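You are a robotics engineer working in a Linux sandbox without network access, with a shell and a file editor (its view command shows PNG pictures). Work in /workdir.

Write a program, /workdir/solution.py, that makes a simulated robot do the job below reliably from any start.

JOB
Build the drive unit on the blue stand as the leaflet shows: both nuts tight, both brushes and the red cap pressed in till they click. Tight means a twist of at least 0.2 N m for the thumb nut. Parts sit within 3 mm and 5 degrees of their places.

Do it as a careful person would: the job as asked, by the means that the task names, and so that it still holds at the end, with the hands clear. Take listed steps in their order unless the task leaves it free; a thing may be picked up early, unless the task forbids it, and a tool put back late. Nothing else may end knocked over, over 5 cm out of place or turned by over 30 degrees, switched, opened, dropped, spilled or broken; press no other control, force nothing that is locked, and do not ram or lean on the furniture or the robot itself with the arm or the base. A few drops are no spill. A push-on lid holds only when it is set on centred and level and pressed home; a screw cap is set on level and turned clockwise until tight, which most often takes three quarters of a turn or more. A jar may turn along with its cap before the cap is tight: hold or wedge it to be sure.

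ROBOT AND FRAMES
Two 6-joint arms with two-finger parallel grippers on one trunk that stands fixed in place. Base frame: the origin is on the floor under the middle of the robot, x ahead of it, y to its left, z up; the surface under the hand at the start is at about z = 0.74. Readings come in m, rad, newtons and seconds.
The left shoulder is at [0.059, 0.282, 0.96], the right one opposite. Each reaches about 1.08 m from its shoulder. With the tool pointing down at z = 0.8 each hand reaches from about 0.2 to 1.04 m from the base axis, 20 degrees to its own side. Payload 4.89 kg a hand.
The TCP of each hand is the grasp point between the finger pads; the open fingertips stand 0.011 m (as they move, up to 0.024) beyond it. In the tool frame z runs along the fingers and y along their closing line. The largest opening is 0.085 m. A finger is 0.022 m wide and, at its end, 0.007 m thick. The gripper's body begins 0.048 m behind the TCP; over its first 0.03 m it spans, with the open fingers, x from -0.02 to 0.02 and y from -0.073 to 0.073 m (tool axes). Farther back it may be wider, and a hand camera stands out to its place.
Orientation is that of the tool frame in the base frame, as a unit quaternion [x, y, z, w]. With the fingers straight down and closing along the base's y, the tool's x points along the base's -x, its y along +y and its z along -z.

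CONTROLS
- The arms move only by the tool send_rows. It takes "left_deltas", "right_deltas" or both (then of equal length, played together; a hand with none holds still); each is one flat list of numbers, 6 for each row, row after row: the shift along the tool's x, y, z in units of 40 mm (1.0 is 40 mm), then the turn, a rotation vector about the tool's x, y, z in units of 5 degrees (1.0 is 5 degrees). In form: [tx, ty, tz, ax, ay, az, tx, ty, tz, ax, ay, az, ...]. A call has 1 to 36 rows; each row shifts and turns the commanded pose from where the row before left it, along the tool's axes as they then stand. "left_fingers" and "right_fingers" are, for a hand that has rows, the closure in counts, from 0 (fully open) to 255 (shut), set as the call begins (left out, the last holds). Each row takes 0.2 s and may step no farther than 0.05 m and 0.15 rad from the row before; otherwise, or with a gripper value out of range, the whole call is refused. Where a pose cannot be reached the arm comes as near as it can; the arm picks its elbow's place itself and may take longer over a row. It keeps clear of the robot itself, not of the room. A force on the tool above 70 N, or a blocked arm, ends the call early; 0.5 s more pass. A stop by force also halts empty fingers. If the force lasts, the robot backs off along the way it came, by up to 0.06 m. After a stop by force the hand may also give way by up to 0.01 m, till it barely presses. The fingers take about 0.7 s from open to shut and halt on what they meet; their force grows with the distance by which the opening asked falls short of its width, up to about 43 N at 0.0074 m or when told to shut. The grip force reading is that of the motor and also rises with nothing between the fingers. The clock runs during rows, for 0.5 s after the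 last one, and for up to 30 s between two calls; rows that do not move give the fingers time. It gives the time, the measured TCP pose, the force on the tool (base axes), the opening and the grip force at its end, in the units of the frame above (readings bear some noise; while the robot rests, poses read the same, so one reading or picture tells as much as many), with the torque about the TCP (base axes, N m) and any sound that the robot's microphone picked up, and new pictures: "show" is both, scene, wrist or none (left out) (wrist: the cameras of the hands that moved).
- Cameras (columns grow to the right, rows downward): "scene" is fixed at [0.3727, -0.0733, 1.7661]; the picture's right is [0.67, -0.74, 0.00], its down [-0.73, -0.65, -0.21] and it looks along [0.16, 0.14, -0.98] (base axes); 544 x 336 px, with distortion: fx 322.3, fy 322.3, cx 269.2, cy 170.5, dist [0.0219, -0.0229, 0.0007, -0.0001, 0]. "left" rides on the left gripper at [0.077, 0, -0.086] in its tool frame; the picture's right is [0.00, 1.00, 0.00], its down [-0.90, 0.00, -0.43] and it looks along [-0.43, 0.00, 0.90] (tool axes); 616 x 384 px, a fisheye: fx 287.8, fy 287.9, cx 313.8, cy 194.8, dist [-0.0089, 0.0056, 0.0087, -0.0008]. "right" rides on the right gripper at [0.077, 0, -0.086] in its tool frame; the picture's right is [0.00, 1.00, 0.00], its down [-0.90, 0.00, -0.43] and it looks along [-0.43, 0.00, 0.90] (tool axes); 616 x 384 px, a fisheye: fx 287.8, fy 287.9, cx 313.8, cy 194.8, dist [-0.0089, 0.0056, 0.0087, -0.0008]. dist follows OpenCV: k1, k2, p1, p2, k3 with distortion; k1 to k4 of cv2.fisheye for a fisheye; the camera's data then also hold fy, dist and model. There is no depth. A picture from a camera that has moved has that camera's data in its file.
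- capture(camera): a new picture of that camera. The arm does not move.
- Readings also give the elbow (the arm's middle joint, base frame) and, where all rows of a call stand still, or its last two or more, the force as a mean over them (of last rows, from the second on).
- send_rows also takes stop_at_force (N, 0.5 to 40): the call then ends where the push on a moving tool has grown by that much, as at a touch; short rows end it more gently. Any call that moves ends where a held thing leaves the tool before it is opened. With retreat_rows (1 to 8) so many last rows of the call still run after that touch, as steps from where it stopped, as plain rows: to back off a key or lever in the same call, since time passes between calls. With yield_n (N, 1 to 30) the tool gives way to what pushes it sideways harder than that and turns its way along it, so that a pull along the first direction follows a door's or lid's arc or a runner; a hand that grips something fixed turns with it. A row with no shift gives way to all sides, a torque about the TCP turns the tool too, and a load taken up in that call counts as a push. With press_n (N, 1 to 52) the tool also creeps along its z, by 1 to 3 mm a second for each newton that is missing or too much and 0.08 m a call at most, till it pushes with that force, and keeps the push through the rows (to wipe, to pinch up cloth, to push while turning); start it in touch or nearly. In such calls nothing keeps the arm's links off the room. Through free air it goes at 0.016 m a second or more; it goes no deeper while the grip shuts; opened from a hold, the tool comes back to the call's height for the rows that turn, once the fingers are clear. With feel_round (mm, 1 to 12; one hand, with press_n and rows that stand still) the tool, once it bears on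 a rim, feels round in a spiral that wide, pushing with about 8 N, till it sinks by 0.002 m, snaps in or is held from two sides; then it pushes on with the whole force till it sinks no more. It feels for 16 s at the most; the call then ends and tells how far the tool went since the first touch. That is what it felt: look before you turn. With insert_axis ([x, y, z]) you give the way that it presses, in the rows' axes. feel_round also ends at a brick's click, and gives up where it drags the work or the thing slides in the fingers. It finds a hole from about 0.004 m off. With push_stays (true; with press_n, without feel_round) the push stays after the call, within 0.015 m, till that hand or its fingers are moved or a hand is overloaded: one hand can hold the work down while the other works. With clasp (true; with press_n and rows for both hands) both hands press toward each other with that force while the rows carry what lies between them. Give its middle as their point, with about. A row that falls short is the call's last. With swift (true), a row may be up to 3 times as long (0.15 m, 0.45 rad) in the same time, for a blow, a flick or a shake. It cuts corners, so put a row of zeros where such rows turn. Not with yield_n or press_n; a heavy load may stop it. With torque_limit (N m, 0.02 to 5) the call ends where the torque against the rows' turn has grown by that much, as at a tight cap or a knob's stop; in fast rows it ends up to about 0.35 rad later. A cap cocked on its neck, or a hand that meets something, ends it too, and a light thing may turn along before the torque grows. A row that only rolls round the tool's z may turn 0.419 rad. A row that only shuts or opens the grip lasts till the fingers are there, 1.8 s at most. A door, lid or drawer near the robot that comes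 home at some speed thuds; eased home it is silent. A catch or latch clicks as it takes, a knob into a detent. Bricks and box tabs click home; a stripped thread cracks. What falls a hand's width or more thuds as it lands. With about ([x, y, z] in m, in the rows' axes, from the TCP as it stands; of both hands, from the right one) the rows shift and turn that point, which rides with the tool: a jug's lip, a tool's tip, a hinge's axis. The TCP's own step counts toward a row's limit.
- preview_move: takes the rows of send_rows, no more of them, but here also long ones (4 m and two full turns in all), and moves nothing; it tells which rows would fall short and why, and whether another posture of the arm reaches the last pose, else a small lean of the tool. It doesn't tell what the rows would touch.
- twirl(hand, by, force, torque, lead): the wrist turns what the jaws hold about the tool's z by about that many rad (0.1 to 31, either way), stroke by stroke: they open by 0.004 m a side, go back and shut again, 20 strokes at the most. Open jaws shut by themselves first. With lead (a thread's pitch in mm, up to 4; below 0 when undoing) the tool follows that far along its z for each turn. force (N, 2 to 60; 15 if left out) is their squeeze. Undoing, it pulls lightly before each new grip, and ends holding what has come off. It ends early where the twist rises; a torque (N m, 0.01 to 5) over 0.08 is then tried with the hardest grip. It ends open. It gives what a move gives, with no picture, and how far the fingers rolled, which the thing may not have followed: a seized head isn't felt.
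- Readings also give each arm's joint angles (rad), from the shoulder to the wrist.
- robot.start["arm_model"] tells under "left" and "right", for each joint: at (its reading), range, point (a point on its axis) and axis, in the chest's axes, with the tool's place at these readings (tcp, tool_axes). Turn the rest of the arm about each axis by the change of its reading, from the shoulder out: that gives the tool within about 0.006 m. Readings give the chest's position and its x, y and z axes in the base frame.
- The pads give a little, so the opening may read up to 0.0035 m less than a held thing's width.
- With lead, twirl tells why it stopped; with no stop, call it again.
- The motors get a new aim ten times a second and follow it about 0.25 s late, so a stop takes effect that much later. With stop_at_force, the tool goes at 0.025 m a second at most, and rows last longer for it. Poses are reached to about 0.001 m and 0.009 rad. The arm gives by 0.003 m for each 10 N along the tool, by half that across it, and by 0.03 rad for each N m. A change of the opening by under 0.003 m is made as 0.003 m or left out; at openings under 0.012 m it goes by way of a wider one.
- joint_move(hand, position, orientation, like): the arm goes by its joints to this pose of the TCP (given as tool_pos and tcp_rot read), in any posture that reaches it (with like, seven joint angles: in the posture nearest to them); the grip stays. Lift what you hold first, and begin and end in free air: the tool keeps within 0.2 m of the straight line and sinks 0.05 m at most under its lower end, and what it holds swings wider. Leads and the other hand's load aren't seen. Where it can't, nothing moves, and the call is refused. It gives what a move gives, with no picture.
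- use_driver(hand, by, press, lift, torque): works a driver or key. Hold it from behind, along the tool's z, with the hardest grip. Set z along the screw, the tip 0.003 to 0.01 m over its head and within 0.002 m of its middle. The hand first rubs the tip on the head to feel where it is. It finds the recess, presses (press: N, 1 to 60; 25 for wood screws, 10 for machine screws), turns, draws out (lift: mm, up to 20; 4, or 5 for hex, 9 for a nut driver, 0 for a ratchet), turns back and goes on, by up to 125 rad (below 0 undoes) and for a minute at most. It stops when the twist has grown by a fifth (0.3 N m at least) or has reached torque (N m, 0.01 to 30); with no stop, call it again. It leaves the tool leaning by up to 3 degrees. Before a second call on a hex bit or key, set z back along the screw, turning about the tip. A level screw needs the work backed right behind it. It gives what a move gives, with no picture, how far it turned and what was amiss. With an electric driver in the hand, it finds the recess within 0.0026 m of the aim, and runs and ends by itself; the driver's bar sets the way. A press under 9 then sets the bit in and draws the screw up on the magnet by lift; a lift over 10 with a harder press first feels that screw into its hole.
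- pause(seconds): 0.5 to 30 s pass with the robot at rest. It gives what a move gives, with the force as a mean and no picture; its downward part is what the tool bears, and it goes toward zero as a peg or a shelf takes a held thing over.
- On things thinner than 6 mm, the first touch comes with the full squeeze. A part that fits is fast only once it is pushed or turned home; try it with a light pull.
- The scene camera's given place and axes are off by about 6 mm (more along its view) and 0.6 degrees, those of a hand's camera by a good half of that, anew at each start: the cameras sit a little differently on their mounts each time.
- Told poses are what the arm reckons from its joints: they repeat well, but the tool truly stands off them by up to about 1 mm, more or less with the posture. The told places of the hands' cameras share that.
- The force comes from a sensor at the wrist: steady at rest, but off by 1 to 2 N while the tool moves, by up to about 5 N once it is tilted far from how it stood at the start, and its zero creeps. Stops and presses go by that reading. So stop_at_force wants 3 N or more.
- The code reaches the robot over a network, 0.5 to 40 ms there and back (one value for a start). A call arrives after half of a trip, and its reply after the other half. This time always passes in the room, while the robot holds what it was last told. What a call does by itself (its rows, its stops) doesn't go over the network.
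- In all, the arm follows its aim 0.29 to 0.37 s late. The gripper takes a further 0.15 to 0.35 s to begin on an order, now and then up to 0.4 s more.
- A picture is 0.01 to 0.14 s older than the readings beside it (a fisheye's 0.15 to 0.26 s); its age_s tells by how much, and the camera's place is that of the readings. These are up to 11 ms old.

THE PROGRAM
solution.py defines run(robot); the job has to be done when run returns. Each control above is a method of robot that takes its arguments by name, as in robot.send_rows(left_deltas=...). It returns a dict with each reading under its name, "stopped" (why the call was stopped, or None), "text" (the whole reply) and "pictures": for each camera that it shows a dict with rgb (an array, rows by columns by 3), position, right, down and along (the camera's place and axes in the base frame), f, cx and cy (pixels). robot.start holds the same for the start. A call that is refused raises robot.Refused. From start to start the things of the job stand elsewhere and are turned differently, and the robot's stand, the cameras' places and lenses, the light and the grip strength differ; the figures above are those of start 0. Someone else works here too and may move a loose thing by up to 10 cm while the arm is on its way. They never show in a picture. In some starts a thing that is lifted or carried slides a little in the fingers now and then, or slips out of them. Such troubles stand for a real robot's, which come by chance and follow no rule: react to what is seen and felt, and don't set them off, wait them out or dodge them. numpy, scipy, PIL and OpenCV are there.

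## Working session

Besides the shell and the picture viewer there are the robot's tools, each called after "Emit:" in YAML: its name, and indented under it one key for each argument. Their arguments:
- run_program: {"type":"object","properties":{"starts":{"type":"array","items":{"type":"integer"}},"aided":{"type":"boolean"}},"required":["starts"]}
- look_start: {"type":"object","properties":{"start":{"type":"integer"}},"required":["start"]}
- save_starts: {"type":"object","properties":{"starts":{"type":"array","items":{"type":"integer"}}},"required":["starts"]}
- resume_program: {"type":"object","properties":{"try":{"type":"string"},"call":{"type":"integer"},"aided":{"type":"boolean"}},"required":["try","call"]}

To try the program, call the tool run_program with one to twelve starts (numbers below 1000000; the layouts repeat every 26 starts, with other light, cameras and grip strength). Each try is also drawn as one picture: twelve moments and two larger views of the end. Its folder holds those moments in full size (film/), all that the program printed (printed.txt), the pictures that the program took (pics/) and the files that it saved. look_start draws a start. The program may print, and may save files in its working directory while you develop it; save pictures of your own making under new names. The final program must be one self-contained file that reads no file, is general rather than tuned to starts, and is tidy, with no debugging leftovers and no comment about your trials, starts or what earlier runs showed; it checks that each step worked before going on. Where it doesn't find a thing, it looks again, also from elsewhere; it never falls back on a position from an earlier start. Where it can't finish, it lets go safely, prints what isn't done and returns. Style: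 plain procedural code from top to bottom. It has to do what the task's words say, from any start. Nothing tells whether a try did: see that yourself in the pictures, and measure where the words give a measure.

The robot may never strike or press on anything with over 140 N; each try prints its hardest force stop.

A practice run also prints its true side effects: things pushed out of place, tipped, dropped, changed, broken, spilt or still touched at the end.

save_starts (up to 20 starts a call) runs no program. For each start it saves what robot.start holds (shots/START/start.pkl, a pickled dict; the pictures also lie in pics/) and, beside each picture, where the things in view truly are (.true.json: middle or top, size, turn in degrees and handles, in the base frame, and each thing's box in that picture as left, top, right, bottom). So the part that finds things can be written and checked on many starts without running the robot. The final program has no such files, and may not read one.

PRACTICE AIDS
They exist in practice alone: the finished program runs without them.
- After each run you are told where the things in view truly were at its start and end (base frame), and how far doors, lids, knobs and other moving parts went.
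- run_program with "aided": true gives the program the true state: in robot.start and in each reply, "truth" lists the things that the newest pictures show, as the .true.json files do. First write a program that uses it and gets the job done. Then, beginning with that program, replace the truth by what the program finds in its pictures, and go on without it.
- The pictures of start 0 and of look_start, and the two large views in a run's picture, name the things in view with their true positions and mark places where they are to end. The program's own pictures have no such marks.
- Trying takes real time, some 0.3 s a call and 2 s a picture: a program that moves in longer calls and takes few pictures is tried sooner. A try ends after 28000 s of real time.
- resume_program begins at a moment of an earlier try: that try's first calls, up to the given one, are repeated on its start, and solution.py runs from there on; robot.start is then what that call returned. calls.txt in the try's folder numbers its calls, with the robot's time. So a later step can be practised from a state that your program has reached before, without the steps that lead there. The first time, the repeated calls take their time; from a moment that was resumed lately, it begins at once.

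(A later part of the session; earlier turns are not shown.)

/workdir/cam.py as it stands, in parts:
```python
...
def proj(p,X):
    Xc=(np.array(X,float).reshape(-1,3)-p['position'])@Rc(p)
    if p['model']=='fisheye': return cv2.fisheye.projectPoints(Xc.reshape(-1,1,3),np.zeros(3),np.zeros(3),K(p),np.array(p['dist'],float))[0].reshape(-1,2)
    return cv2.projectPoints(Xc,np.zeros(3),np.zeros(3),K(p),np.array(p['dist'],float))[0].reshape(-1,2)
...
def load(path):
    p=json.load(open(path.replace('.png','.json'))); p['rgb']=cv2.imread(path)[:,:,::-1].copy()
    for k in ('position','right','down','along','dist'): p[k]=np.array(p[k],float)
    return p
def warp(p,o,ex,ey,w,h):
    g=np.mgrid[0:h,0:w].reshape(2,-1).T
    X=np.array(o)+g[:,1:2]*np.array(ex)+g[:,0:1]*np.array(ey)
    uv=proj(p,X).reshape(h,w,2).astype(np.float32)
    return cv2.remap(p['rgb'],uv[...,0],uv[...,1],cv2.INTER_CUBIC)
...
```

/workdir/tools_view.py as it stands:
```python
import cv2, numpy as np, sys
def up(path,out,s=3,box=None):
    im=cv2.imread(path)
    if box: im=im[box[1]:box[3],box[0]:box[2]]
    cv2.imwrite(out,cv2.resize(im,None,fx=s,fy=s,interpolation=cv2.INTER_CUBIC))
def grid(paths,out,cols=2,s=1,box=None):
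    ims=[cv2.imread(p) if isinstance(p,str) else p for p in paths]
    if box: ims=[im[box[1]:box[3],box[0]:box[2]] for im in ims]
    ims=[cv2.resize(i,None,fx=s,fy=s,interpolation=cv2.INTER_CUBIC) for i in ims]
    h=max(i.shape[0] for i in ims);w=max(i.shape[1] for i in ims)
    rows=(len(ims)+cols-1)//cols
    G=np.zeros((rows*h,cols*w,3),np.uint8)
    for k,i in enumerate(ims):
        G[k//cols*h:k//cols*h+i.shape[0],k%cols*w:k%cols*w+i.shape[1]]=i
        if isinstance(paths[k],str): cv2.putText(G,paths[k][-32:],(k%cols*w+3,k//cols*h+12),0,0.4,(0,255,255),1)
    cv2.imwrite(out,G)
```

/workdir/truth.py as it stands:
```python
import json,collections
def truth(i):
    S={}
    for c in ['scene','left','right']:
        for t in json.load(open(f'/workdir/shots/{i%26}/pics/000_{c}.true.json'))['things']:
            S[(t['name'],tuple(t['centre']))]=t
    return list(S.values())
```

Emit:
run_program:
  starts: [12,13,14,15,16,17,18,19,20,21,22,23]
  aided: true

```text
start 12: the program ran to its end; ended at 65 s after 43 calls; force stops 0; side effects: none; picture: runs/006_start12/film.png
truly, at the start (base frame, m): end shield middle [0.751, 0.164, 0.803], turned 89.0 degrees; field stack middle [0.745, 0.283, 0.763], turned -55.0 degrees; motor armature middle [0.628, 0.01, 0.766], turned 106.0 degrees; brush bracket middle [0.759, -0.004, 0.763], turned -121.0 degrees; ball bearing middle [0.582, -0.074, 0.759], turned -90.0 degrees; short sleeve middle [0.452, 0.075, 0.753], turned -116.0 degrees; long sleeve middle [0.424, 0.361, 0.757], turned 98.0 degrees; thick washer middle [0.494, 0.351, 0.758], turned -86.0 degrees; ball bearing middle [0.582, -0.128, 0.759], turned -90.0 degrees; short sleeve middle [0.63, 0.192, 0.753], turned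 -108.0 degrees; long sleeve middle [0.656, 0.158, 0.757], turned 72.0 degrees; thick washer middle [0.498, 0.297, 0.758], turned -86.0 degrees; shaft collar middle [0.679, 0.118, 0.749], turned -44.0 degrees; cooling fan middle [0.758, 0.035, 0.746], turned 57.0 degrees; belt pulley middle [0.51, 0.016, 0.749], turned -23.0 degrees; thumb nut middle [0.533, 0.414, 0.747], turned 36.0 degrees
truly, at the end (base frame, m): end shield middle [0.751, 0.164, 0.803], turned 89.0 degrees; field stack middle [0.745, 0.283, 0.763], turned -55.0 degrees; motor armature middle [0.628, 0.01, 0.766], turned 106.0 degrees; brush bracket middle [0.759, -0.004, 0.763], turned -121.0 degrees; ball bearing middle [0.582, -0.074, 0.759], turned -90.0 degrees; short sleeve middle [0.452, 0.075, 0.753], turned -116.0 degrees; long sleeve middle [0.424, 0.361, 0.757], turned 98.0 degrees; thick washer middle [0.494, 0.351, 0.758], turned -86.0 degrees; ball bearing middle [0.582, -0.128, 0.759], turned -90.0 degrees; short sleeve middle [0.63, 0.192, 0.753], turned -108.0 degrees; long sleeve middle [0.656, 0.158, 0.757], turned 72.0 degrees; thick washer middle [0.498, 0.297, 0.758], turned -86.0 degrees; shaft collar middle [0.679, 0.118, 0.749], turned -44.0 degrees; cooling fan middle [0.758, 0.035, 0.746], turned 57.0 degrees; belt pulley middle [0.51, 0.016, 0.749], turned -23.0 degrees; thumb nut middle [0.533, 0.414, 0.747], turned 36.0 degrees

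start 13: the program ran to its end; ended at 69 s after 43 calls; force stops 0; side effects: none; picture: runs/006_start13/film.png
truly, at the start (base frame, m): end shield middle [0.82, 0.127, 0.803], turned -16.0 degrees; field stack middle [0.716, 0.303, 0.763], turned -8.0 degrees; motor armature middle [0.669, 0.101, 0.764], turned -97.0 degrees; brush bracket middle [0.747, -0.047, 0.756], turned 72.0 degrees; ball bearing middle [0.613, -0.078, 0.759], turned -91.0 degrees; short sleeve middle [0.628, 0.414, 0.753], turned 79.0 degrees; long sleeve middle [0.81, 0.253, 0.757], turned -96.0 degrees; thick washer middle [0.553, 0.344, 0.758], turned -100.0 degrees; ball bearing middle [0.611, -0.132, 0.759], turned -91.0 degrees; short sleeve middle [0.738, 0.037, 0.753], turned -2.0 degrees; long sleeve middle [0.583, 0.32, 0.766], turned -110.0 degrees; thick washer middle [0.544, 0.291, 0.758], turned -100.0 degrees; shaft collar middle [0.845, -0.076, 0.747], turned 158.0 degrees; cooling fan middle [0.572, 0.003, 0.746], turned -73.0 degrees; belt pulley middle [0.579, 0.075, 0.749], turned 72.0 degrees; thumb nut middle [0.582, 0.138, 0.747], turned -157.0 degrees
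truly, at the end (base frame, m): end shield middle [0.82, 0.127, 0.803], turned -16.0 degrees; field stack middle [0.716, 0.303, 0.763], turned -8.0 degrees; motor armature middle [0.669, 0.101, 0.764], turned -97.0 degrees; brush bracket middle [0.747, -0.047, 0.756], turned 72.0 degrees; ball bearing middle [0.613, -0.078, 0.759], turned -91.0 degrees; short sleeve middle [0.628, 0.414, 0.753], turned 79.0 degrees; long sleeve middle [0.81, 0.253, 0.757], turned -96.0 degrees; thick washer middle [0.553, 0.344, 0.758], turned -100.0 degrees; ball bearing middle [0.611, -0.132, 0.759], turned -91.0 degrees; short sleeve middle [0.738, 0.037, 0.753], turned -2.0 degrees; long sleeve middle [0.583, 0.32, 0.766], turned -110.0 degrees; thick washer middle [0.544, 0.291, 0.758], turned -100.0 degrees; shaft collar middle [0.845, -0.076, 0.747], turned 158.0 degrees; cooling fan middle [0.572, 0.003, 0.746], turned -73.0 degrees; belt pulley middle [0.579, 0.075, 0.749], turned 72.0 degrees; thumb nut middle [0.582, 0.138, 0.747], turned -157.0 degrees

start 14: the program ran to its end; ended at 66 s after 43 calls; force stops 0; side effects: none; picture: runs/006_start14/film.png
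truly, at the start (base frame, m): end shield middle [0.73, -0.043, 0.803], turned -31.0 degrees; field stack middle [0.614, 0.28, 0.763], turned 20.0 degrees; motor armature middle [0.685, -0.04, 0.76], turned 161.0 degrees; brush bracket middle [0.668, -0.161, 0.767], turned -90.0 degrees; ball bearing middle [0.547, -0.122, 0.759], turned -101.0 degrees; short sleeve middle [0.592, 0.174, 0.753], turned -40.0 degrees; long sleeve middle [0.378, 0.117, 0.757], turned -131.0 degrees; thick washer middle [0.457, 0.281, 0.758], turned -90.0 degrees; ball bearing middle [0.537, -0.175, 0.759], turned -101.0 degrees; short sleeve middle [0.444, 0.353, 0.753], turned -176.0 degrees; long sleeve middle [0.388, -0.12, 0.757], turned 85.0 degrees; thick washer middle [0.457, 0.227, 0.758], turned -90.0 degrees; shaft collar middle [0.391, -0.043, 0.747], turned 13.0 degrees; cooling fan middle [0.395, 0.031, 0.746], turned 21.0 degrees; belt pulley middle [0.371, -0.258, 0.749], turned -179.0 degrees; thumb nut middle [0.388, 0.23, 0.747], turned 14.0 degrees
truly, at the end (base frame, m): end shield middle [0.73, -0.043, 0.803], turned -31.0 degrees; field stack middle [0.614, 0.28, 0.763], turned 20.0 degrees; motor armature middle [0.685, -0.04, 0.76], turned 161.0 degrees; brush bracket middle [0.668, -0.161, 0.767], turned -90.0 degrees; ball bearing middle [0.547, -0.122, 0.759], turned -101.0 degrees; short sleeve middle [0.592, 0.174, 0.753], turned -40.0 degrees; long sleeve middle [0.378, 0.117, 0.757], turned -131.0 degrees; thick washer middle [0.457, 0.281, 0.758], turned -90.0 degrees; ball bearing middle [0.537, -0.175, 0.759], turned -101.0 degrees; short sleeve middle [0.444, 0.353, 0.753], turned -176.0 degrees; long sleeve middle [0.388, -0.12, 0.757],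 turned 85.0 degrees; thick washer middle [0.457, 0.227, 0.758], turned -90.0 degrees; shaft collar middle [0.391, -0.043, 0.747], turned 13.0 degrees; cooling fan middle [0.395, 0.031, 0.746], turned 21.0 degrees; belt pulley middle [0.371, -0.258, 0.749], turned -179.0 degrees; thumb nut middle [0.388, 0.23, 0.747], turned 14.0 degrees

start 15: the program ran to its end; ended at 66 s after 43 calls; force stops 0; side effects: none; picture: runs/006_start15/film.png
truly, at the start (base frame, m): end shield middle [0.701, 0.079, 0.803], turned -86.0 degrees; field stack middle [0.65, 0.241, 0.763], turned -9.0 degrees; motor armature middle [0.624, -0.075, 0.761], turned 171.0 degrees; brush bracket middle [0.715, 0.004, 0.762], turned 31.0 degrees; ball bearing middle [0.557, -0.009, 0.759], turned -93.0 degrees; short sleeve middle [0.393, 0.457, 0.753], turned 102.0 degrees; long sleeve middle [0.376, 0.134, 0.757], turned -49.0 degrees; thick washer middle [0.473, 0.371, 0.758], turned -90.0 degrees; ball bearing middle [0.555, -0.062, 0.759], turned -93.0 degrees; short sleeve middle [0.644, 0.383, 0.753], turned -49.0 degrees; long sleeve middle [0.402, 0.268, 0.757], turned -8.0 degrees; thick washer middle [0.473, 0.317, 0.758], turned -90.0 degrees; shaft collar middle [0.386, -0.071, 0.747], turned -2.0 degrees; cooling fan middle [0.408, -0.207, 0.746], turned 166.0 degrees; belt pulley middle [0.458, 0.08, 0.749], turned -85.0 degrees; thumb nut middle [0.603, 0.459, 0.747], turned -104.0 degrees
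truly, at the end (base frame, m): end shield middle [0.701, 0.079, 0.803], turned -86.0 degrees; field stack middle [0.65, 0.241, 0.763], turned -9.0 degrees; motor armature middle [0.624, -0.075, 0.761], turned 171.0 degrees; brush bracket middle [0.715, 0.004, 0.762], turned 31.0 degrees; ball bearing middle [0.557, -0.009, 0.759], turned -93.0 degrees; short sleeve middle [0.393, 0.457, 0.753], turned 102.0 degrees; long sleeve middle [0.376, 0.134, 0.757], turned -49.0 degrees; thick washer middle [0.473, 0.371, 0.758], turned -90.0 degrees; ball bearing middle [0.555, -0.062, 0.759], turned -93.0 degrees; short sleeve middle [0.644, 0.383, 0.753], turned -49.0 degrees; long sleeve middle [0.402, 0.268, 0.757], turned -8.0 degrees; thick washer middle [0.473, 0.317, 0.758], turned -90.0 degrees; shaft collar middle [0.386, -0.071, 0.747], turned -2.0 degrees; cooling fan middle [0.408, -0.207, 0.746], turned 166.0 degrees; belt pulley middle [0.458, 0.08, 0.749], turned -85.0 degrees; thumb nut middle [0.603, 0.459, 0.747], turned -104.0 degrees

start 16: the program ran to its end; ended at 68 s after 43 calls; force stops 0; side effects: none; picture: runs/006_start16/film.png
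truly, at the start (base frame, m): end shield middle [0.846, -0.09, 0.803], turned -43.0 degrees; field stack middle [0.855, 0.182, 0.763], turned -62.0 degrees; motor armature middle [0.843, -0.027, 0.76], turned 154.0 degrees; brush bracket middle [0.608, -0.073, 0.756], turned 88.0 degrees; ball bearing middle [0.682, -0.174, 0.759], turned -90.0 degrees; short sleeve middle [0.734, 0.25, 0.753], turned -138.0 degrees; long sleeve middle [0.66, 0.037, 0.746], turned 12.0 degrees; thick washer middle [0.557, 0.255, 0.758], turned -80.0 degrees; ball bearing middle [0.682, -0.228, 0.759], turned -90.0 degrees; short sleeve middle [0.831, 0.055, 0.753], turned -139.0 degrees; long sleeve middle [0.891, 0.027, 0.757], turned -97.0 degrees; thick washer middle [0.566, 0.202, 0.758], turned -80.0 degrees; shaft collar middle [0.629, -0.348, 0.756], turned -117.0 degrees; cooling fan middle [0.527, -0.336, 0.746], turned 95.0 degrees; belt pulley middle [0.545, -0.252, 0.749], turned -74.0 degrees; thumb nut middle [0.524, -0.055, 0.747], turned -95.0 degrees
truly, at the end (base frame, m): end shield middle [0.846, -0.09, 0.803], turned -43.0 degrees; field stack middle [0.855, 0.182, 0.763], turned -62.0 degrees; motor armature middle [0.843, -0.027, 0.76], turned 154.0 degrees; brush bracket middle [0.608, -0.073, 0.756], turned 88.0 degrees; ball bearing middle [0.682, -0.174, 0.759], turned -90.0 degrees; short sleeve middle [0.734, 0.25, 0.753], turned -138.0 degrees; long sleeve middle [0.66, 0.037, 0.746], turned 12.0 degrees; thick washer middle [0.557, 0.255, 0.758], turned -80.0 degrees; ball bearing middle [0.682, -0.228, 0.759], turned -90.0 degrees; short sleeve middle [0.831, 0.055, 0.753], turned -139.0 degrees; long sleeve middle [0.891, 0.027, 0.757],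 turned -97.0 degrees; thick washer middle [0.566, 0.202, 0.758], turned -80.0 degrees; shaft collar middle [0.629, -0.348, 0.756], turned -117.0 degrees; cooling fan middle [0.527, -0.336, 0.746], turned 95.0 degrees; belt pulley middle [0.545, -0.252, 0.749], turned -74.0 degrees; thumb nut middle [0.524, -0.055, 0.747], turned -95.0 degrees

start 17: the program ran to its end; ended at 67 s after 43 calls; force stops 0; side effects: none; picture: runs/006_start17/film.png
truly, at the start (base frame, m): end shield middle [0.67, 0.389, 0.803], turned 3.0 degrees; field stack middle [0.776, 0.374, 0.763], turned -109.0 degrees; motor armature middle [0.746, -0.207, 0.769], turned 170.0 degrees; brush bracket middle [0.752, -0.013, 0.766], turned -34.0 degrees; ball bearing middle [0.583, -0.019, 0.759], turned -85.0 degrees; short sleeve middle [0.454, 0.351, 0.753], turned 90.0 degrees; long sleeve middle [0.438, 0.004, 0.757], turned -160.0 degrees; thick washer middle [0.507, 0.381, 0.758], turned -90.0 degrees; ball bearing middle [0.588, -0.072, 0.759], turned -85.0 degrees; short sleeve middle [0.753, 0.095, 0.753], turned -69.0 degrees; long sleeve middle [0.688, 0.055, 0.746], turned -88.0 degrees; thick washer middle [0.507, 0.327, 0.758], turned -90.0 degrees; shaft collar middle [0.695, 0.203, 0.747], turned -97.0 degrees; cooling fan middle [0.423, 0.256, 0.746], turned -32.0 degrees; belt pulley middle [0.445, -0.143, 0.749], turned 31.0 degrees; thumb nut middle [0.566, 0.455, 0.747], turned -41.0 degrees
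truly, at the end (base frame, m): end shield middle [0.67, 0.389, 0.803], turned 3.0 degrees; field stack middle [0.776, 0.374, 0.763], turned -109.0 degrees; motor armature middle [0.746, -0.207, 0.769], turned 170.0 degrees; brush bracket middle [0.752, -0.013, 0.766], turned -34.0 degrees; ball bearing middle [0.583, -0.019, 0.759], turned -85.0 degrees; short sleeve middle [0.454, 0.351, 0.753], turned 90.0 degrees; long sleeve middle [0.438, 0.004, 0.757], turned -160.0 degrees; thick washer middle [0.507, 0.381, 0.758], turned -90.0 degrees; ball bearing middle [0.588, -0.072, 0.759], turned -85.0 degrees; short sleeve middle [0.753, 0.095, 0.753], turned -69.0 degrees; long sleeve middle [0.688, 0.055, 0.746], turned -88.0 degrees; thick washer middle [0.507, 0.327, 0.758], turned -90.0 degrees; shaft collar middle [0.695, 0.203, 0.747], turned -97.0 degrees; cooling fan middle [0.423, 0.256, 0.746], turned -32.0 degrees; belt pulley middle [0.445, -0.143, 0.749], turned 31.0 degrees; thumb nut middle [0.566, 0.455, 0.747], turned -41.0 degrees

start 18: the program ran to its end; ended at 68 s after 43 calls; force stops 0; side effects: none; picture: runs/006_start18/film.png
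truly, at the start (base frame, m): end shield middle [0.644, 0.018, 0.803], turned 102.0 degrees; field stack middle [0.701, 0.148, 0.763], turned -105.0 degrees; motor armature middle [0.671, -0.067, 0.76], turned 147.0 degrees; brush bracket middle [0.662, -0.216, 0.767], turned -92.0 degrees; ball bearing middle [0.535, -0.221, 0.759], turned -91.0 degrees; short sleeve middle [0.744, -0.086, 0.746], turned 60.0 degrees; long sleeve middle [0.665, -0.154, 0.757], turned -49.0 degrees; thick washer middle [0.457, 0.125, 0.758], turned -109.0 degrees; ball bearing middle [0.534, -0.275, 0.759], turned -91.0 degrees; short sleeve middle [0.72, -0.184, 0.747], turned -97.0 degrees; long sleeve middle [0.617, 0.098, 0.757], turned 12.0 degrees; thick washer middle [0.439, 0.074, 0.758], turned -109.0 degrees; shaft collar middle [0.394, -0.187, 0.747], turned 109.0 degrees; cooling fan middle [0.399, -0.291, 0.746], turned -84.0 degrees; belt pulley middle [0.391, -0.37, 0.749], turned 56.0 degrees; thumb nut middle [0.43, -0.119, 0.747], turned 160.0 degrees
truly, at the end (base frame, m): end shield middle [0.644, 0.018, 0.803], turned 102.0 degrees; field stack middle [0.701, 0.148, 0.763], turned -105.0 degrees; motor armature middle [0.671, -0.067, 0.76], turned 147.0 degrees; brush bracket middle [0.662, -0.216, 0.767], turned -92.0 degrees; ball bearing middle [0.535, -0.221, 0.759], turned -91.0 degrees; short sleeve middle [0.744, -0.086, 0.746], turned 60.0 degrees; long sleeve middle [0.665, -0.154, 0.757], turned -49.0 degrees; thick washer middle [0.457, 0.125, 0.758], turned -109.0 degrees; ball bearing middle [0.534, -0.275, 0.759], turned -91.0 degrees; short sleeve middle [0.72, -0.184, 0.747], turned -97.0 degrees; long sleeve middle [0.617, 0.098, 0.757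], turned 12.0 degrees; thick washer middle [0.439, 0.074, 0.758], turned -109.0 degrees; shaft collar middle [0.394, -0.187, 0.747], turned 109.0 degrees; cooling fan middle [0.399, -0.291, 0.746], turned -84.0 degrees; belt pulley middle [0.391, -0.37, 0.749], turned 56.0 degrees; thumb nut middle [0.43, -0.119, 0.747], turned 160.0 degrees

start 19: the program ran to its end; ended at 68 s after 43 calls; force stops 0; side effects: none; picture: runs/006_start19/film.png
truly, at the start (base frame, m): end shield middle [0.733, 0.189, 0.803], turned 100.0 degrees; field stack middle [0.731, 0.328, 0.763], turned 68.0 degrees; motor armature middle [0.734, -0.151, 0.763], turned 169.0 degrees; brush bracket middle [0.722, -0.051, 0.763], turned -118.0 degrees; ball bearing middle [0.594, -0.073, 0.759], turned -89.0 degrees; short sleeve middle [0.761, 0.083, 0.753], turned -107.0 degrees; long sleeve middle [0.494, 0.02, 0.757], turned -38.0 degrees; thick washer middle [0.493, 0.345, 0.758], turned -105.0 degrees; ball bearing middle [0.596, -0.127, 0.759], turned -89.0 degrees; short sleeve middle [0.64, 0.291, 0.753], turned -17.0 degrees; long sleeve middle [0.521, 0.415, 0.757], turned -119.0 degrees; thick washer middle [0.479, 0.292, 0.758], turned -105.0 degrees; shaft collar middle [0.423, -0.28, 0.747], turned 168.0 degrees; cooling fan middle [0.418, 0.0, 0.746], turned -13.0 degrees; belt pulley middle [0.474, 0.078, 0.749], turned -137.0 degrees; thumb nut middle [0.582, 0.085, 0.753], turned 26.0 degrees
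truly, at the end (base frame, m): end shield middle [0.733, 0.189, 0.803], turned 100.0 degrees; field stack middle [0.731, 0.328, 0.763], turned 68.0 degrees; motor armature middle [0.734, -0.151, 0.763], turned 169.0 degrees; brush bracket middle [0.722, -0.051, 0.763], turned -118.0 degrees; ball bearing middle [0.594, -0.073, 0.759], turned -89.0 degrees; short sleeve middle [0.761, 0.083, 0.753], turned -107.0 degrees; long sleeve middle [0.494, 0.02, 0.757], turned -38.0 degrees; thick washer middle [0.493, 0.345, 0.758], turned -105.0 degrees; ball bearing middle [0.596, -0.127, 0.759], turned -89.0 degrees; short sleeve middle [0.64, 0.291, 0.753], turned -17.0 degrees; long sleeve middle [0.521, 0.415, 0.757], turned -119.0 degrees; thick washer middle [0.479, 0.292, 0.758], turned -105.0 degrees; shaft collar middle [0.423, -0.28, 0.747], turned 168.0 degrees; cooling fan middle [0.418, 0.0, 0.746], turned -13.0 degrees; belt pulley middle [0.474, 0.078, 0.749], turned -137.0 degrees; thumb nut middle [0.582, 0.085, 0.753], turned 26.0 degrees

start 20: the program ran to its end; ended at 66 s after 43 calls; force stops 0; side effects: none; picture: runs/006_start20/film.png
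truly, at the start (base frame, m): end shield middle [0.653, 0.159, 0.803], turned -3.0 degrees; field stack middle [0.719, 0.3, 0.763], turned -50.0 degrees; motor armature middle [0.703, -0.194, 0.76], turned 84.0 degrees; brush bracket middle [0.743, -0.087, 0.757], turned 173.0 degrees; ball bearing middle [0.587, -0.136, 0.759], turned -98.0 degrees; short sleeve middle [0.535, -0.07, 0.753], turned -72.0 degrees; long sleeve middle [0.547, 0.338, 0.757], turned 141.0 degrees; thick washer middle [0.507, 0.281, 0.758], turned -90.0 degrees; ball bearing middle [0.579, -0.19, 0.759], turned -98.0 degrees; short sleeve middle [0.456, 0.081, 0.753], turned 70.0 degrees; long sleeve middle [0.637, 0.247, 0.757], turned 122.0 degrees; thick washer middle [0.507, 0.227, 0.758], turned -90.0 degrees; shaft collar middle [0.406, 0.123, 0.747], turned 47.0 degrees; cooling fan middle [0.716, 0.015, 0.746], turned 131.0 degrees; belt pulley middle [0.421, -0.084, 0.749], turned -159.0 degrees; thumb nut middle [0.42, 0.263, 0.747], turned 86.0 degrees
truly, at the end (base frame, m): end shield middle [0.653, 0.159, 0.803], turned -3.0 degrees; field stack middle [0.719, 0.3, 0.763], turned -50.0 degrees; motor armature middle [0.703, -0.194, 0.76], turned 84.0 degrees; brush bracket middle [0.743, -0.087, 0.757], turned 173.0 degrees; ball bearing middle [0.587, -0.136, 0.759], turned -98.0 degrees; short sleeve middle [0.535, -0.07, 0.753], turned -72.0 degrees; long sleeve middle [0.547, 0.338, 0.757], turned 141.0 degrees; thick washer middle [0.507, 0.281, 0.758], turned -90.0 degrees; ball bearing middle [0.579, -0.19, 0.759], turned -98.0 degrees; short sleeve middle [0.456, 0.081, 0.753], turned 70.0 degrees; long sleeve middle [0.637, 0.247, 0.757], turned 122.0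 degrees; thick washer middle [0.507, 0.227, 0.758], turned -90.0 degrees; shaft collar middle [0.406, 0.123, 0.747], turned 47.0 degrees; cooling fan middle [0.716, 0.015, 0.746], turned 131.0 degrees; belt pulley middle [0.421, -0.084, 0.749], turned -159.0 degrees; thumb nut middle [0.42, 0.263, 0.747], turned 86.0 degrees

start 21: the program ran to its end; ended at 61 s after 43 calls; force stops 0; side effects: none; picture: runs/006_start21/film.png
truly, at the start (base frame, m): end shield middle [0.775, 0.186, 0.803], turned -15.0 degrees; field stack middle [0.753, 0.34, 0.763], turned -169.0 degrees; motor armature middle [0.564, -0.052, 0.761], turned 32.0 degrees; brush bracket middle [0.849, 0.034, 0.756], turned -138.0 degrees; ball bearing middle [0.708, -0.06, 0.759], turned -97.0 degrees; short sleeve middle [0.526, 0.145, 0.753], turned 129.0 degrees; long sleeve middle [0.706, 0.251, 0.746], turned -86.0 degrees; thick washer middle [0.6, 0.339, 0.758], turned -88.0 degrees; ball bearing middle [0.702, -0.114, 0.759], turned -97.0 degrees; short sleeve middle [0.762, 0.429, 0.753], turned 132.0 degrees; long sleeve middle [0.526, 0.295, 0.757], turned 9.0 degrees; thick washer middle [0.602, 0.285, 0.758], turned -88.0 degrees; shaft collar middle [0.545, -0.228, 0.747], turned -147.0 degrees; cooling fan middle [0.586, -0.086, 0.746], turned -101.0 degrees; belt pulley middle [0.585, 0.039, 0.749], turned -14.0 degrees; thumb nut middle [0.714, 0.092, 0.753], turned 127.0 degrees
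truly, at the end (base frame, m): end shield middle [0.775, 0.186, 0.803], turned -15.0 degrees; field stack middle [0.753, 0.34, 0.763], turned -169.0 degrees; motor armature middle [0.564, -0.052, 0.761], turned 32.0 degrees; brush bracket middle [0.849, 0.034, 0.756], turned -138.0 degrees; ball bearing middle [0.708, -0.06, 0.759], turned -97.0 degrees; short sleeve middle [0.526, 0.145, 0.753], turned 129.0 degrees; long sleeve middle [0.706, 0.251, 0.746], turned -86.0 degrees; thick washer middle [0.6, 0.339, 0.758], turned -88.0 degrees; ball bearing middle [0.702, -0.114, 0.759], turned -97.0 degrees; short sleeve middle [0.762, 0.429, 0.753], turned 132.0 degrees; long sleeve middle [0.526, 0.295, 0.757], turned 9.0 degrees; thick washer middle [0.602, 0.285, 0.758], turned -88.0 degrees; shaft collar middle [0.545, -0.228, 0.747], turned -147.0 degrees; cooling fan middle [0.586, -0.086, 0.746], turned -101.0 degrees; belt pulley middle [0.585, 0.039, 0.749], turned -14.0 degrees; thumb nut middle [0.714, 0.092, 0.753], turned 127.0 degrees

start 22: the program ran to its end; ended at 63 s after 43 calls; force stops 0; side effects: none; picture: runs/006_start22/film.png
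truly, at the start (base frame, m): end shield middle [0.676, 0.035, 0.803], turned -6.0 degrees; field stack middle [0.644, 0.28, 0.763], turned 131.0 degrees; motor armature middle [0.376, -0.197, 0.768], turned -67.0 degrees; brush bracket middle [0.705, -0.122, 0.756], turned -9.0 degrees; ball bearing middle [0.532, -0.174, 0.759], turned -90.0 degrees; short sleeve middle [0.475, 0.135, 0.762], turned 16.0 degrees; long sleeve middle [0.569, 0.091, 0.757], turned -169.0 degrees; thick washer middle [0.457, 0.231, 0.758], turned -90.0 degrees; ball bearing middle [0.532, -0.228, 0.759], turned -90.0 degrees; short sleeve middle [0.64, -0.132, 0.753], turned 50.0 degrees; long sleeve middle [0.618, 0.167, 0.757], turned 144.0 degrees; thick washer middle [0.457, 0.177, 0.758], turned -90.0 degrees; shaft collar middle [0.586, -0.129, 0.749], turned 176.0 degrees; cooling fan middle [0.405, -0.2, 0.746], turned -90.0 degrees; belt pulley middle [0.4, -0.067, 0.749], turned 143.0 degrees; thumb nut middle [0.409, 0.3, 0.747], turned 30.0 degrees
truly, at the end (base frame, m): end shield middle [0.676, 0.035, 0.803], turned -6.0 degrees; field stack middle [0.644, 0.28, 0.763], turned 131.0 degrees; motor armature middle [0.376, -0.197, 0.768], turned -67.0 degrees; brush bracket middle [0.705, -0.122, 0.756], turned -9.0 degrees; ball bearing middle [0.532, -0.174, 0.759], turned -90.0 degrees; short sleeve middle [0.475, 0.135, 0.762], turned 16.0 degrees; long sleeve middle [0.569, 0.091, 0.757], turned -169.0 degrees; thick washer middle [0.457, 0.231, 0.758], turned -90.0 degrees; ball bearing middle [0.532, -0.228, 0.759], turned -90.0 degrees; short sleeve middle [0.64, -0.132, 0.753], turned 50.0 degrees; long sleeve middle [0.618, 0.167, 0.757], turned 144.0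 degrees; thick washer middle [0.457, 0.177, 0.758], turned -90.0 degrees; shaft collar middle [0.586, -0.129, 0.749], turned 176.0 degrees; cooling fan middle [0.405, -0.2, 0.746], turned -90.0 degrees; belt pulley middle [0.4, -0.067, 0.749], turned 143.0 degrees; thumb nut middle [0.409, 0.3, 0.747], turned 30.0 degrees

start 23: the program ran to its end; ended at 68 s after 43 calls; force stops 0; side effects: none; picture: runs/006_start23/film.png
truly, at the start (base frame, m): end shield middle [0.738, 0.363, 0.803], turned -122.0 degrees; field stack middle [0.864, 0.42, 0.763], turned -92.0 degrees; motor armature middle [0.853, -0.018, 0.76], turned -175.0 degrees; brush bracket middle [0.806, 0.07, 0.762], turned 106.0 degrees; ball bearing middle [0.637, 0.037, 0.759], turned -88.0 degrees; short sleeve middle [0.592, 0.213, 0.753], turned 156.0 degrees; long sleeve middle [0.466, 0.318, 0.757], turned 125.0 degrees; thick washer middle [0.579, 0.428, 0.758], turned -92.0 degrees; ball bearing middle [0.639, -0.016, 0.759], turned -88.0 degrees; short sleeve middle [0.492, -0.029, 0.753], turned 21.0 degrees; long sleeve middle [0.632, 0.517, 0.757], turned 130.0 degrees; thick washer middle [0.577, 0.374, 0.758], turned -92.0 degrees; shaft collar middle [0.762, 0.174, 0.747], turned 48.0 degrees; cooling fan middle [0.471, -0.097, 0.746], turned -161.0 degrees; belt pulley middle [0.503, -0.172, 0.749], turned 102.0 degrees; thumb nut middle [0.485, 0.143, 0.747], turned -165.0 degrees
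truly, at the end (base frame, m): end shield middle [0.738, 0.363, 0.803], turned -122.0 degrees; field stack middle [0.864, 0.42, 0.763], turned -92.0 degrees; motor armature middle [0.853, -0.018, 0.76], turned -175.0 degrees; brush bracket middle [0.806, 0.07, 0.762], turned 106.0 degrees; ball bearing middle [0.637, 0.037, 0.759], turned -88.0 degrees; short sleeve middle [0.592, 0.213, 0.753], turned 156.0 degrees; long sleeve middle [0.466, 0.318, 0.757], turned 125.0 degrees; thick washer middle [0.579, 0.428, 0.758], turned -92.0 degrees; ball bearing middle [0.639, -0.016, 0.759], turned -88.0 degrees; short sleeve middle [0.492, -0.029, 0.753], turned 21.0 degrees; long sleeve middle [0.632, 0.517, 0.757], turned 130.0 degrees; thick washer middle [0.577, 0.374, 0.758], turned -92.0 degrees; shaft collar middle [0.762, 0.174, 0.747], turned 48.0 degrees; cooling fan middle [0.471, -0.097, 0.746], turned -161.0 degrees; belt pulley middle [0.503, -0.172, 0.749], turned 102.0 degrees; thumb nut middle [0.485, 0.143, 0.747], turned -165.0 degrees
```

Emit:
run_program:
  starts: [24,25]
  aided: true

```text
start 24: the program ran to its end; ended at 64 s after 43 calls; force stops 0; side effects: none; picture: runs/007_start24/film.png
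truly, at the start (base frame, m): end shield middle [0.748, 0.01, 0.803], turned -159.0 degrees; field stack middle [0.85, 0.221, 0.763], turned -67.0 degrees; motor armature middle [0.727, -0.307, 0.76], turned 102.0 degrees; brush bracket middle [0.782, -0.125, 0.756], turned 36.0 degrees; ball bearing middle [0.644, -0.244, 0.759], turned -89.0 degrees; short sleeve middle [0.563, 0.015, 0.746], turned -29.0 degrees; long sleeve middle [0.468, -0.104, 0.757], turned -1.0 degrees; thick washer middle [0.565, 0.216, 0.758], turned -80.0 degrees; ball bearing middle [0.645, -0.298, 0.759], turned -89.0 degrees; short sleeve middle [0.51, -0.013, 0.753], turned 48.0 degrees; long sleeve middle [0.632, -0.023, 0.746], turned 5.0 degrees; thick washer middle [0.575, 0.162, 0.758], turned -80.0 degrees; shaft collar middle [0.595, -0.107, 0.747], turned 78.0 degrees; cooling fan middle [0.514, -0.163, 0.746], turned 80.0 degrees; belt pulley middle [0.516, -0.37, 0.749], turned -94.0 degrees; thumb nut middle [0.496, 0.172, 0.747], turned 70.0 degrees
truly, at the end (base frame, m): end shield middle [0.748, 0.01, 0.803], turned -159.0 degrees; field stack middle [0.85, 0.221, 0.763], turned -67.0 degrees; motor armature middle [0.727, -0.307, 0.76], turned 102.0 degrees; brush bracket middle [0.782, -0.125, 0.756], turned 36.0 degrees; ball bearing middle [0.644, -0.244, 0.759], turned -89.0 degrees; short sleeve middle [0.563, 0.015, 0.746], turned -29.0 degrees; long sleeve middle [0.468, -0.104, 0.757], turned -1.0 degrees; thick washer middle [0.565, 0.216, 0.758], turned -80.0 degrees; ball bearing middle [0.645, -0.298, 0.759], turned -89.0 degrees; short sleeve middle [0.51, -0.013, 0.753], turned 48.0 degrees; long sleeve middle [0.632, -0.023, 0.746], turned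 5.0 degrees; thick washer middle [0.575, 0.162, 0.758], turned -80.0 degrees; shaft collar middle [0.595, -0.107, 0.747], turned 78.0 degrees; cooling fan middle [0.514, -0.163, 0.746], turned 80.0 degrees; belt pulley middle [0.516, -0.37, 0.749], turned -94.0 degrees; thumb nut middle [0.496, 0.172, 0.747], turned 70.0 degrees

start 25: the program ran to its end; ended at 67 s after 43 calls; force stops 0; side effects: none; picture: runs/007_start25/film.png
truly, at the start (base frame, m): end shield middle [0.858, 0.207, 0.803], turned -28.0 degrees; field stack middle [0.852, 0.069, 0.763], turned -97.0 degrees; motor armature middle [0.638, 0.172, 0.76], turned -67.0 degrees; brush bracket middle [0.515, -0.077, 0.756], turned -149.0 degrees; ball bearing middle [0.687, -0.017, 0.759], turned -86.0 degrees; short sleeve middle [0.767, 0.26, 0.753], turned 68.0 degrees; long sleeve middle [0.73, 0.469, 0.757], turned -12.0 degrees; thick washer middle [0.607, 0.381, 0.758], turned -90.0 degrees; ball bearing middle [0.691, -0.071, 0.759], turned -86.0 degrees; short sleeve middle [0.771, 0.222, 0.753], turned 73.0 degrees; long sleeve middle [0.544, 0.23, 0.757], turned -164.0 degrees; thick washer middle [0.607, 0.327, 0.758], turned -90.0 degrees; shaft collar middle [0.566, -0.225, 0.747], turned 72.0 degrees; cooling fan middle [0.545, -0.102, 0.746], turned -74.0 degrees; belt pulley middle [0.577, 0.119, 0.749], turned -22.0 degrees; thumb nut middle [0.728, 0.06, 0.753], turned -55.0 degrees
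truly, at the end (base frame, m): end shield middle [0.858, 0.207, 0.803], turned -28.0 degrees; field stack middle [0.852, 0.069, 0.763], turned -97.0 degrees; motor armature middle [0.638, 0.172, 0.76], turned -67.0 degrees; brush bracket middle [0.515, -0.077, 0.756], turned -149.0 degrees; ball bearing middle [0.687, -0.017, 0.759], turned -86.0 degrees; short sleeve middle [0.767, 0.26, 0.753], turned 68.0 degrees; long sleeve middle [0.73, 0.469, 0.757], turned -12.0 degrees; thick washer middle [0.607, 0.381, 0.758], turned -90.0 degrees; ball bearing middle [0.691, -0.071, 0.759], turned -86.0 degrees; short sleeve middle [0.771, 0.222, 0.753], turned 73.0 degrees; long sleeve middle [0.544, 0.23, 0.757], turned -164.0 degrees; thick washer middle [0.607, 0.327, 0.758], turned -90.0 degrees; shaft collar middle [0.566, -0.225, 0.747], turned 72.0 degrees; cooling fan middle [0.545, -0.102, 0.746], turned -74.0 degrees; belt pulley middle [0.577, 0.119, 0.749], turned -22.0 degrees; thumb nut middle [0.728, 0.06, 0.753], turned -55.0 degrees
```

```bash
cd /workdir && cat >> cam.py <<'E'
def dataset(i):
    d=glob.glob(f'/workdir/runs/00[567]_start{i}')[0]
    f=[x for x in sorted(glob.glob(d+'/pics/*.png')) if '/000_' not in x]
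    P=[load(x) for x in f]
    for p,x in zip(P,f): p['hand']='left' if 'left' in x else 'right'; p['file']=x
    return P
def ortho(P,x0,x1,y0,y1,z=0.75,s=0.001):
    w,h=int((y1-y0)/s),int((x1-x0)/s)
    g=np.mgrid[0:h,0:w].reshape(2,-1).T
    X=np.c_[x1-g[:,0]*s,y1-g[:,1]*s,np.full(len(g),z)]
    best=np.full((h,w),9.);out=np.zeros((h,w,3),np.uint8)
    for p in P:
        d=np.linalg.norm(X[:,:2]-p['position'][:2]-[0.02,0],axis=1).reshape(h,w)
        if d.min()>0.12: continue
        uv=proj(p,X).reshape(h,w,2).astype(np.float32)
        ok=(uv[...,1]>1)&(uv[...,1]<240)&(d<best)
        out[ok]=cv2.remap(p['rgb'],uv[...,0],uv[...,1],cv2.INTER_CUBIC)[ok];best[ok]=d[ok]
    return out
E
python3 -c "
from cam import *
from truth import *
from tools_view import *
ims=[]
for i in range(26):
    P=dataset(i)[:24]
    t=[t for t in truth(i) if t['name']=='motor armature'][0];x,y,_=t['centre']
    o=ortho(P,x-.14,x+.14,y-.15,y+.15,0.755,0.001)[:,:,::-1].copy()
    cv2.putText(o,str(i),(3,14),0,0.6,(0,0,255),2);ims.append(o)
grid(ims,'view/d.png',6)
"
```

```text
(no output)
```

View /workdir/view/d.png

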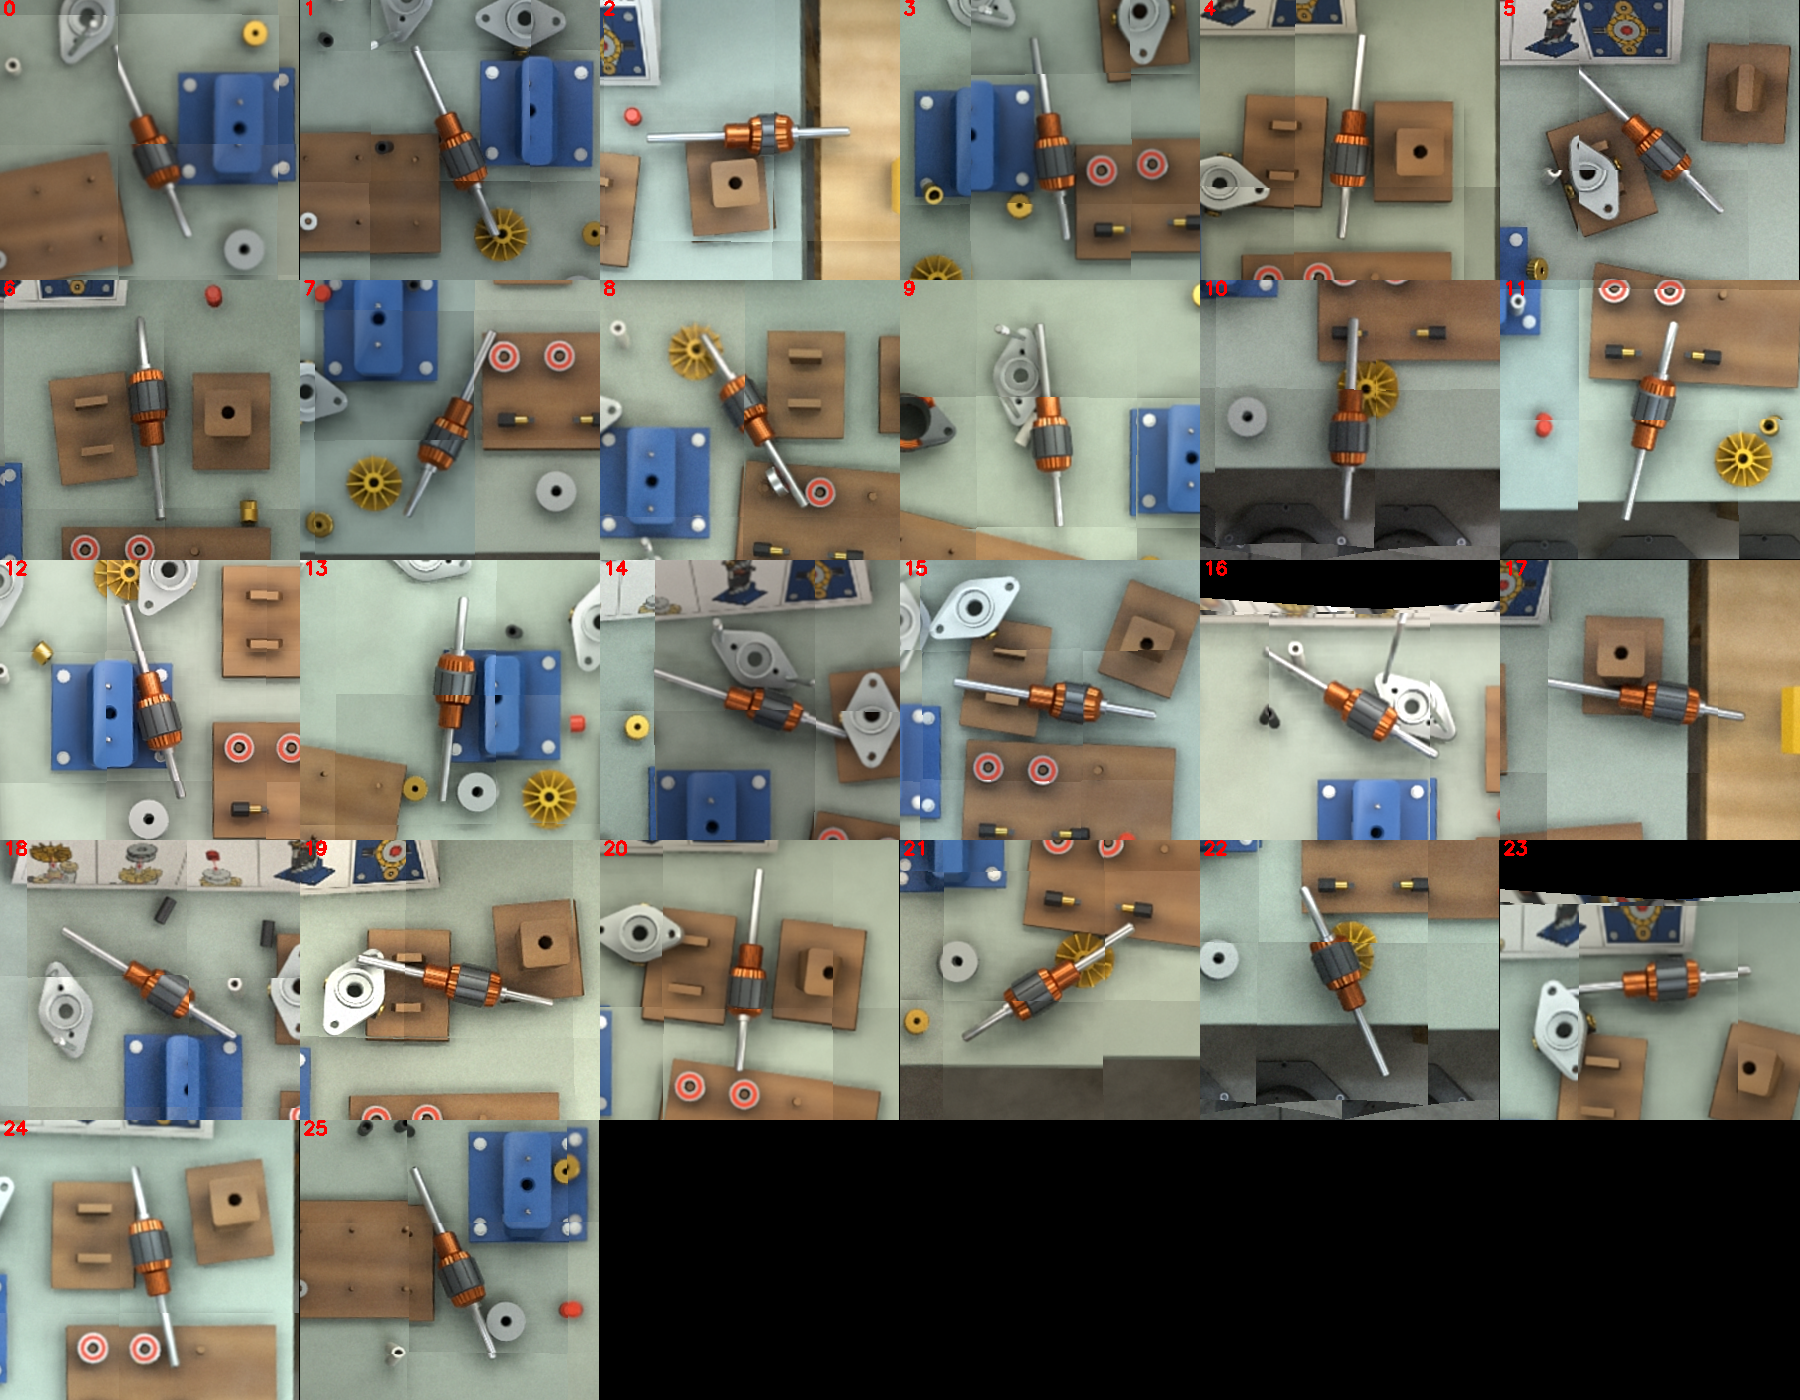

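```bash
cd /workdir
cat >> cam.py <<'E'
def ruler(p,c,z,half=70,s=5):
    "top view (x up, y left) about c (mm) on plane z with 10mm ticks"
    n=int(2*half*s)
    o=warp(p,np.array([c[0]+half,c[1]+half,z])/1000,[0,-0.001/s,0],[-0.001/s,0,0],n,n)[:,:,::-1].copy()
    for k in range(-(half//10),half//10+1):
        for j in range(-(half//10),half//10+1):
            cv2.circle(o,(int(n/2+k*10*s),int(n/2+j*10*s)),2 if (k or j) else 4,(0,0,255) if k%5==0 or j%5==0 else (0,255,255),-1)
    return o
E
python3 -c "
from cam import *
from truth import *
from tools_view import *
P=dataset(20)
def near(P,c): return min(P[:24],key=lambda p:np.linalg.norm(p['position'][:2]*1000-c))
def best(name,dz,half,s):
    L=[]
    for i in (2,6,12,13,20,22,25,3,21,24,4,1):
        P=dataset(i)
        for t in truth(i):
            if t['name']==name and t['tilt'] in (0,90):
                c=np.array(t['centre'])*1000;p=near(P,c[:2]);L.append((np.linalg.norm(p['position'][:2]*1000-c[:2]),i,p,c))
    d,i,p,c=min(L,key=lambda l:l[0]);print(name,d,i);return ruler(p,c,740+dz,half,s)
ims=[ruler(near(dataset(2),[600,60]),[600,60],746,70,4),ruler(near(dataset(2),[600,60]),[600,60],780,70,4),best('end shield',12,70,4),best('field stack',40,70,4),best('brush bracket',30,70,4),best('motor armature',20,112,2.5)]
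grid(ims,'view/d.png',3)
print([t for t in truth(8) if 'bear' in t['name']])
"; grep -o "{'name': 'carbon brush[^}]*}" runs/003_start0/printed.txt | head -1
```

```text
end shield 11.78346298844278 2
field stack 0.8602325267042997 20
brush bracket 40.23742039445377 13
motor armature 6.435060217278484 1
[{'name': 'ball bearing', 'centre': [0.71, 0.023, 0.764], 'size': [0.03, 0.03, 0.009], 'yaw': -149.0, 'tilt': 90, 'foot_top_z': [0.743, 0.785], 'box': [380, 223, 395, 244]}, {'name': 'ball bearing', 'centre': [0.699, -0.019, 0.759], 'size': [0.03, 0.03, 0.009], 'yaw': -93.0, 'tilt': 0, 'foot_top_z': [0.755, 0.764], 'box': [351, 216, 371, 237]}]
```

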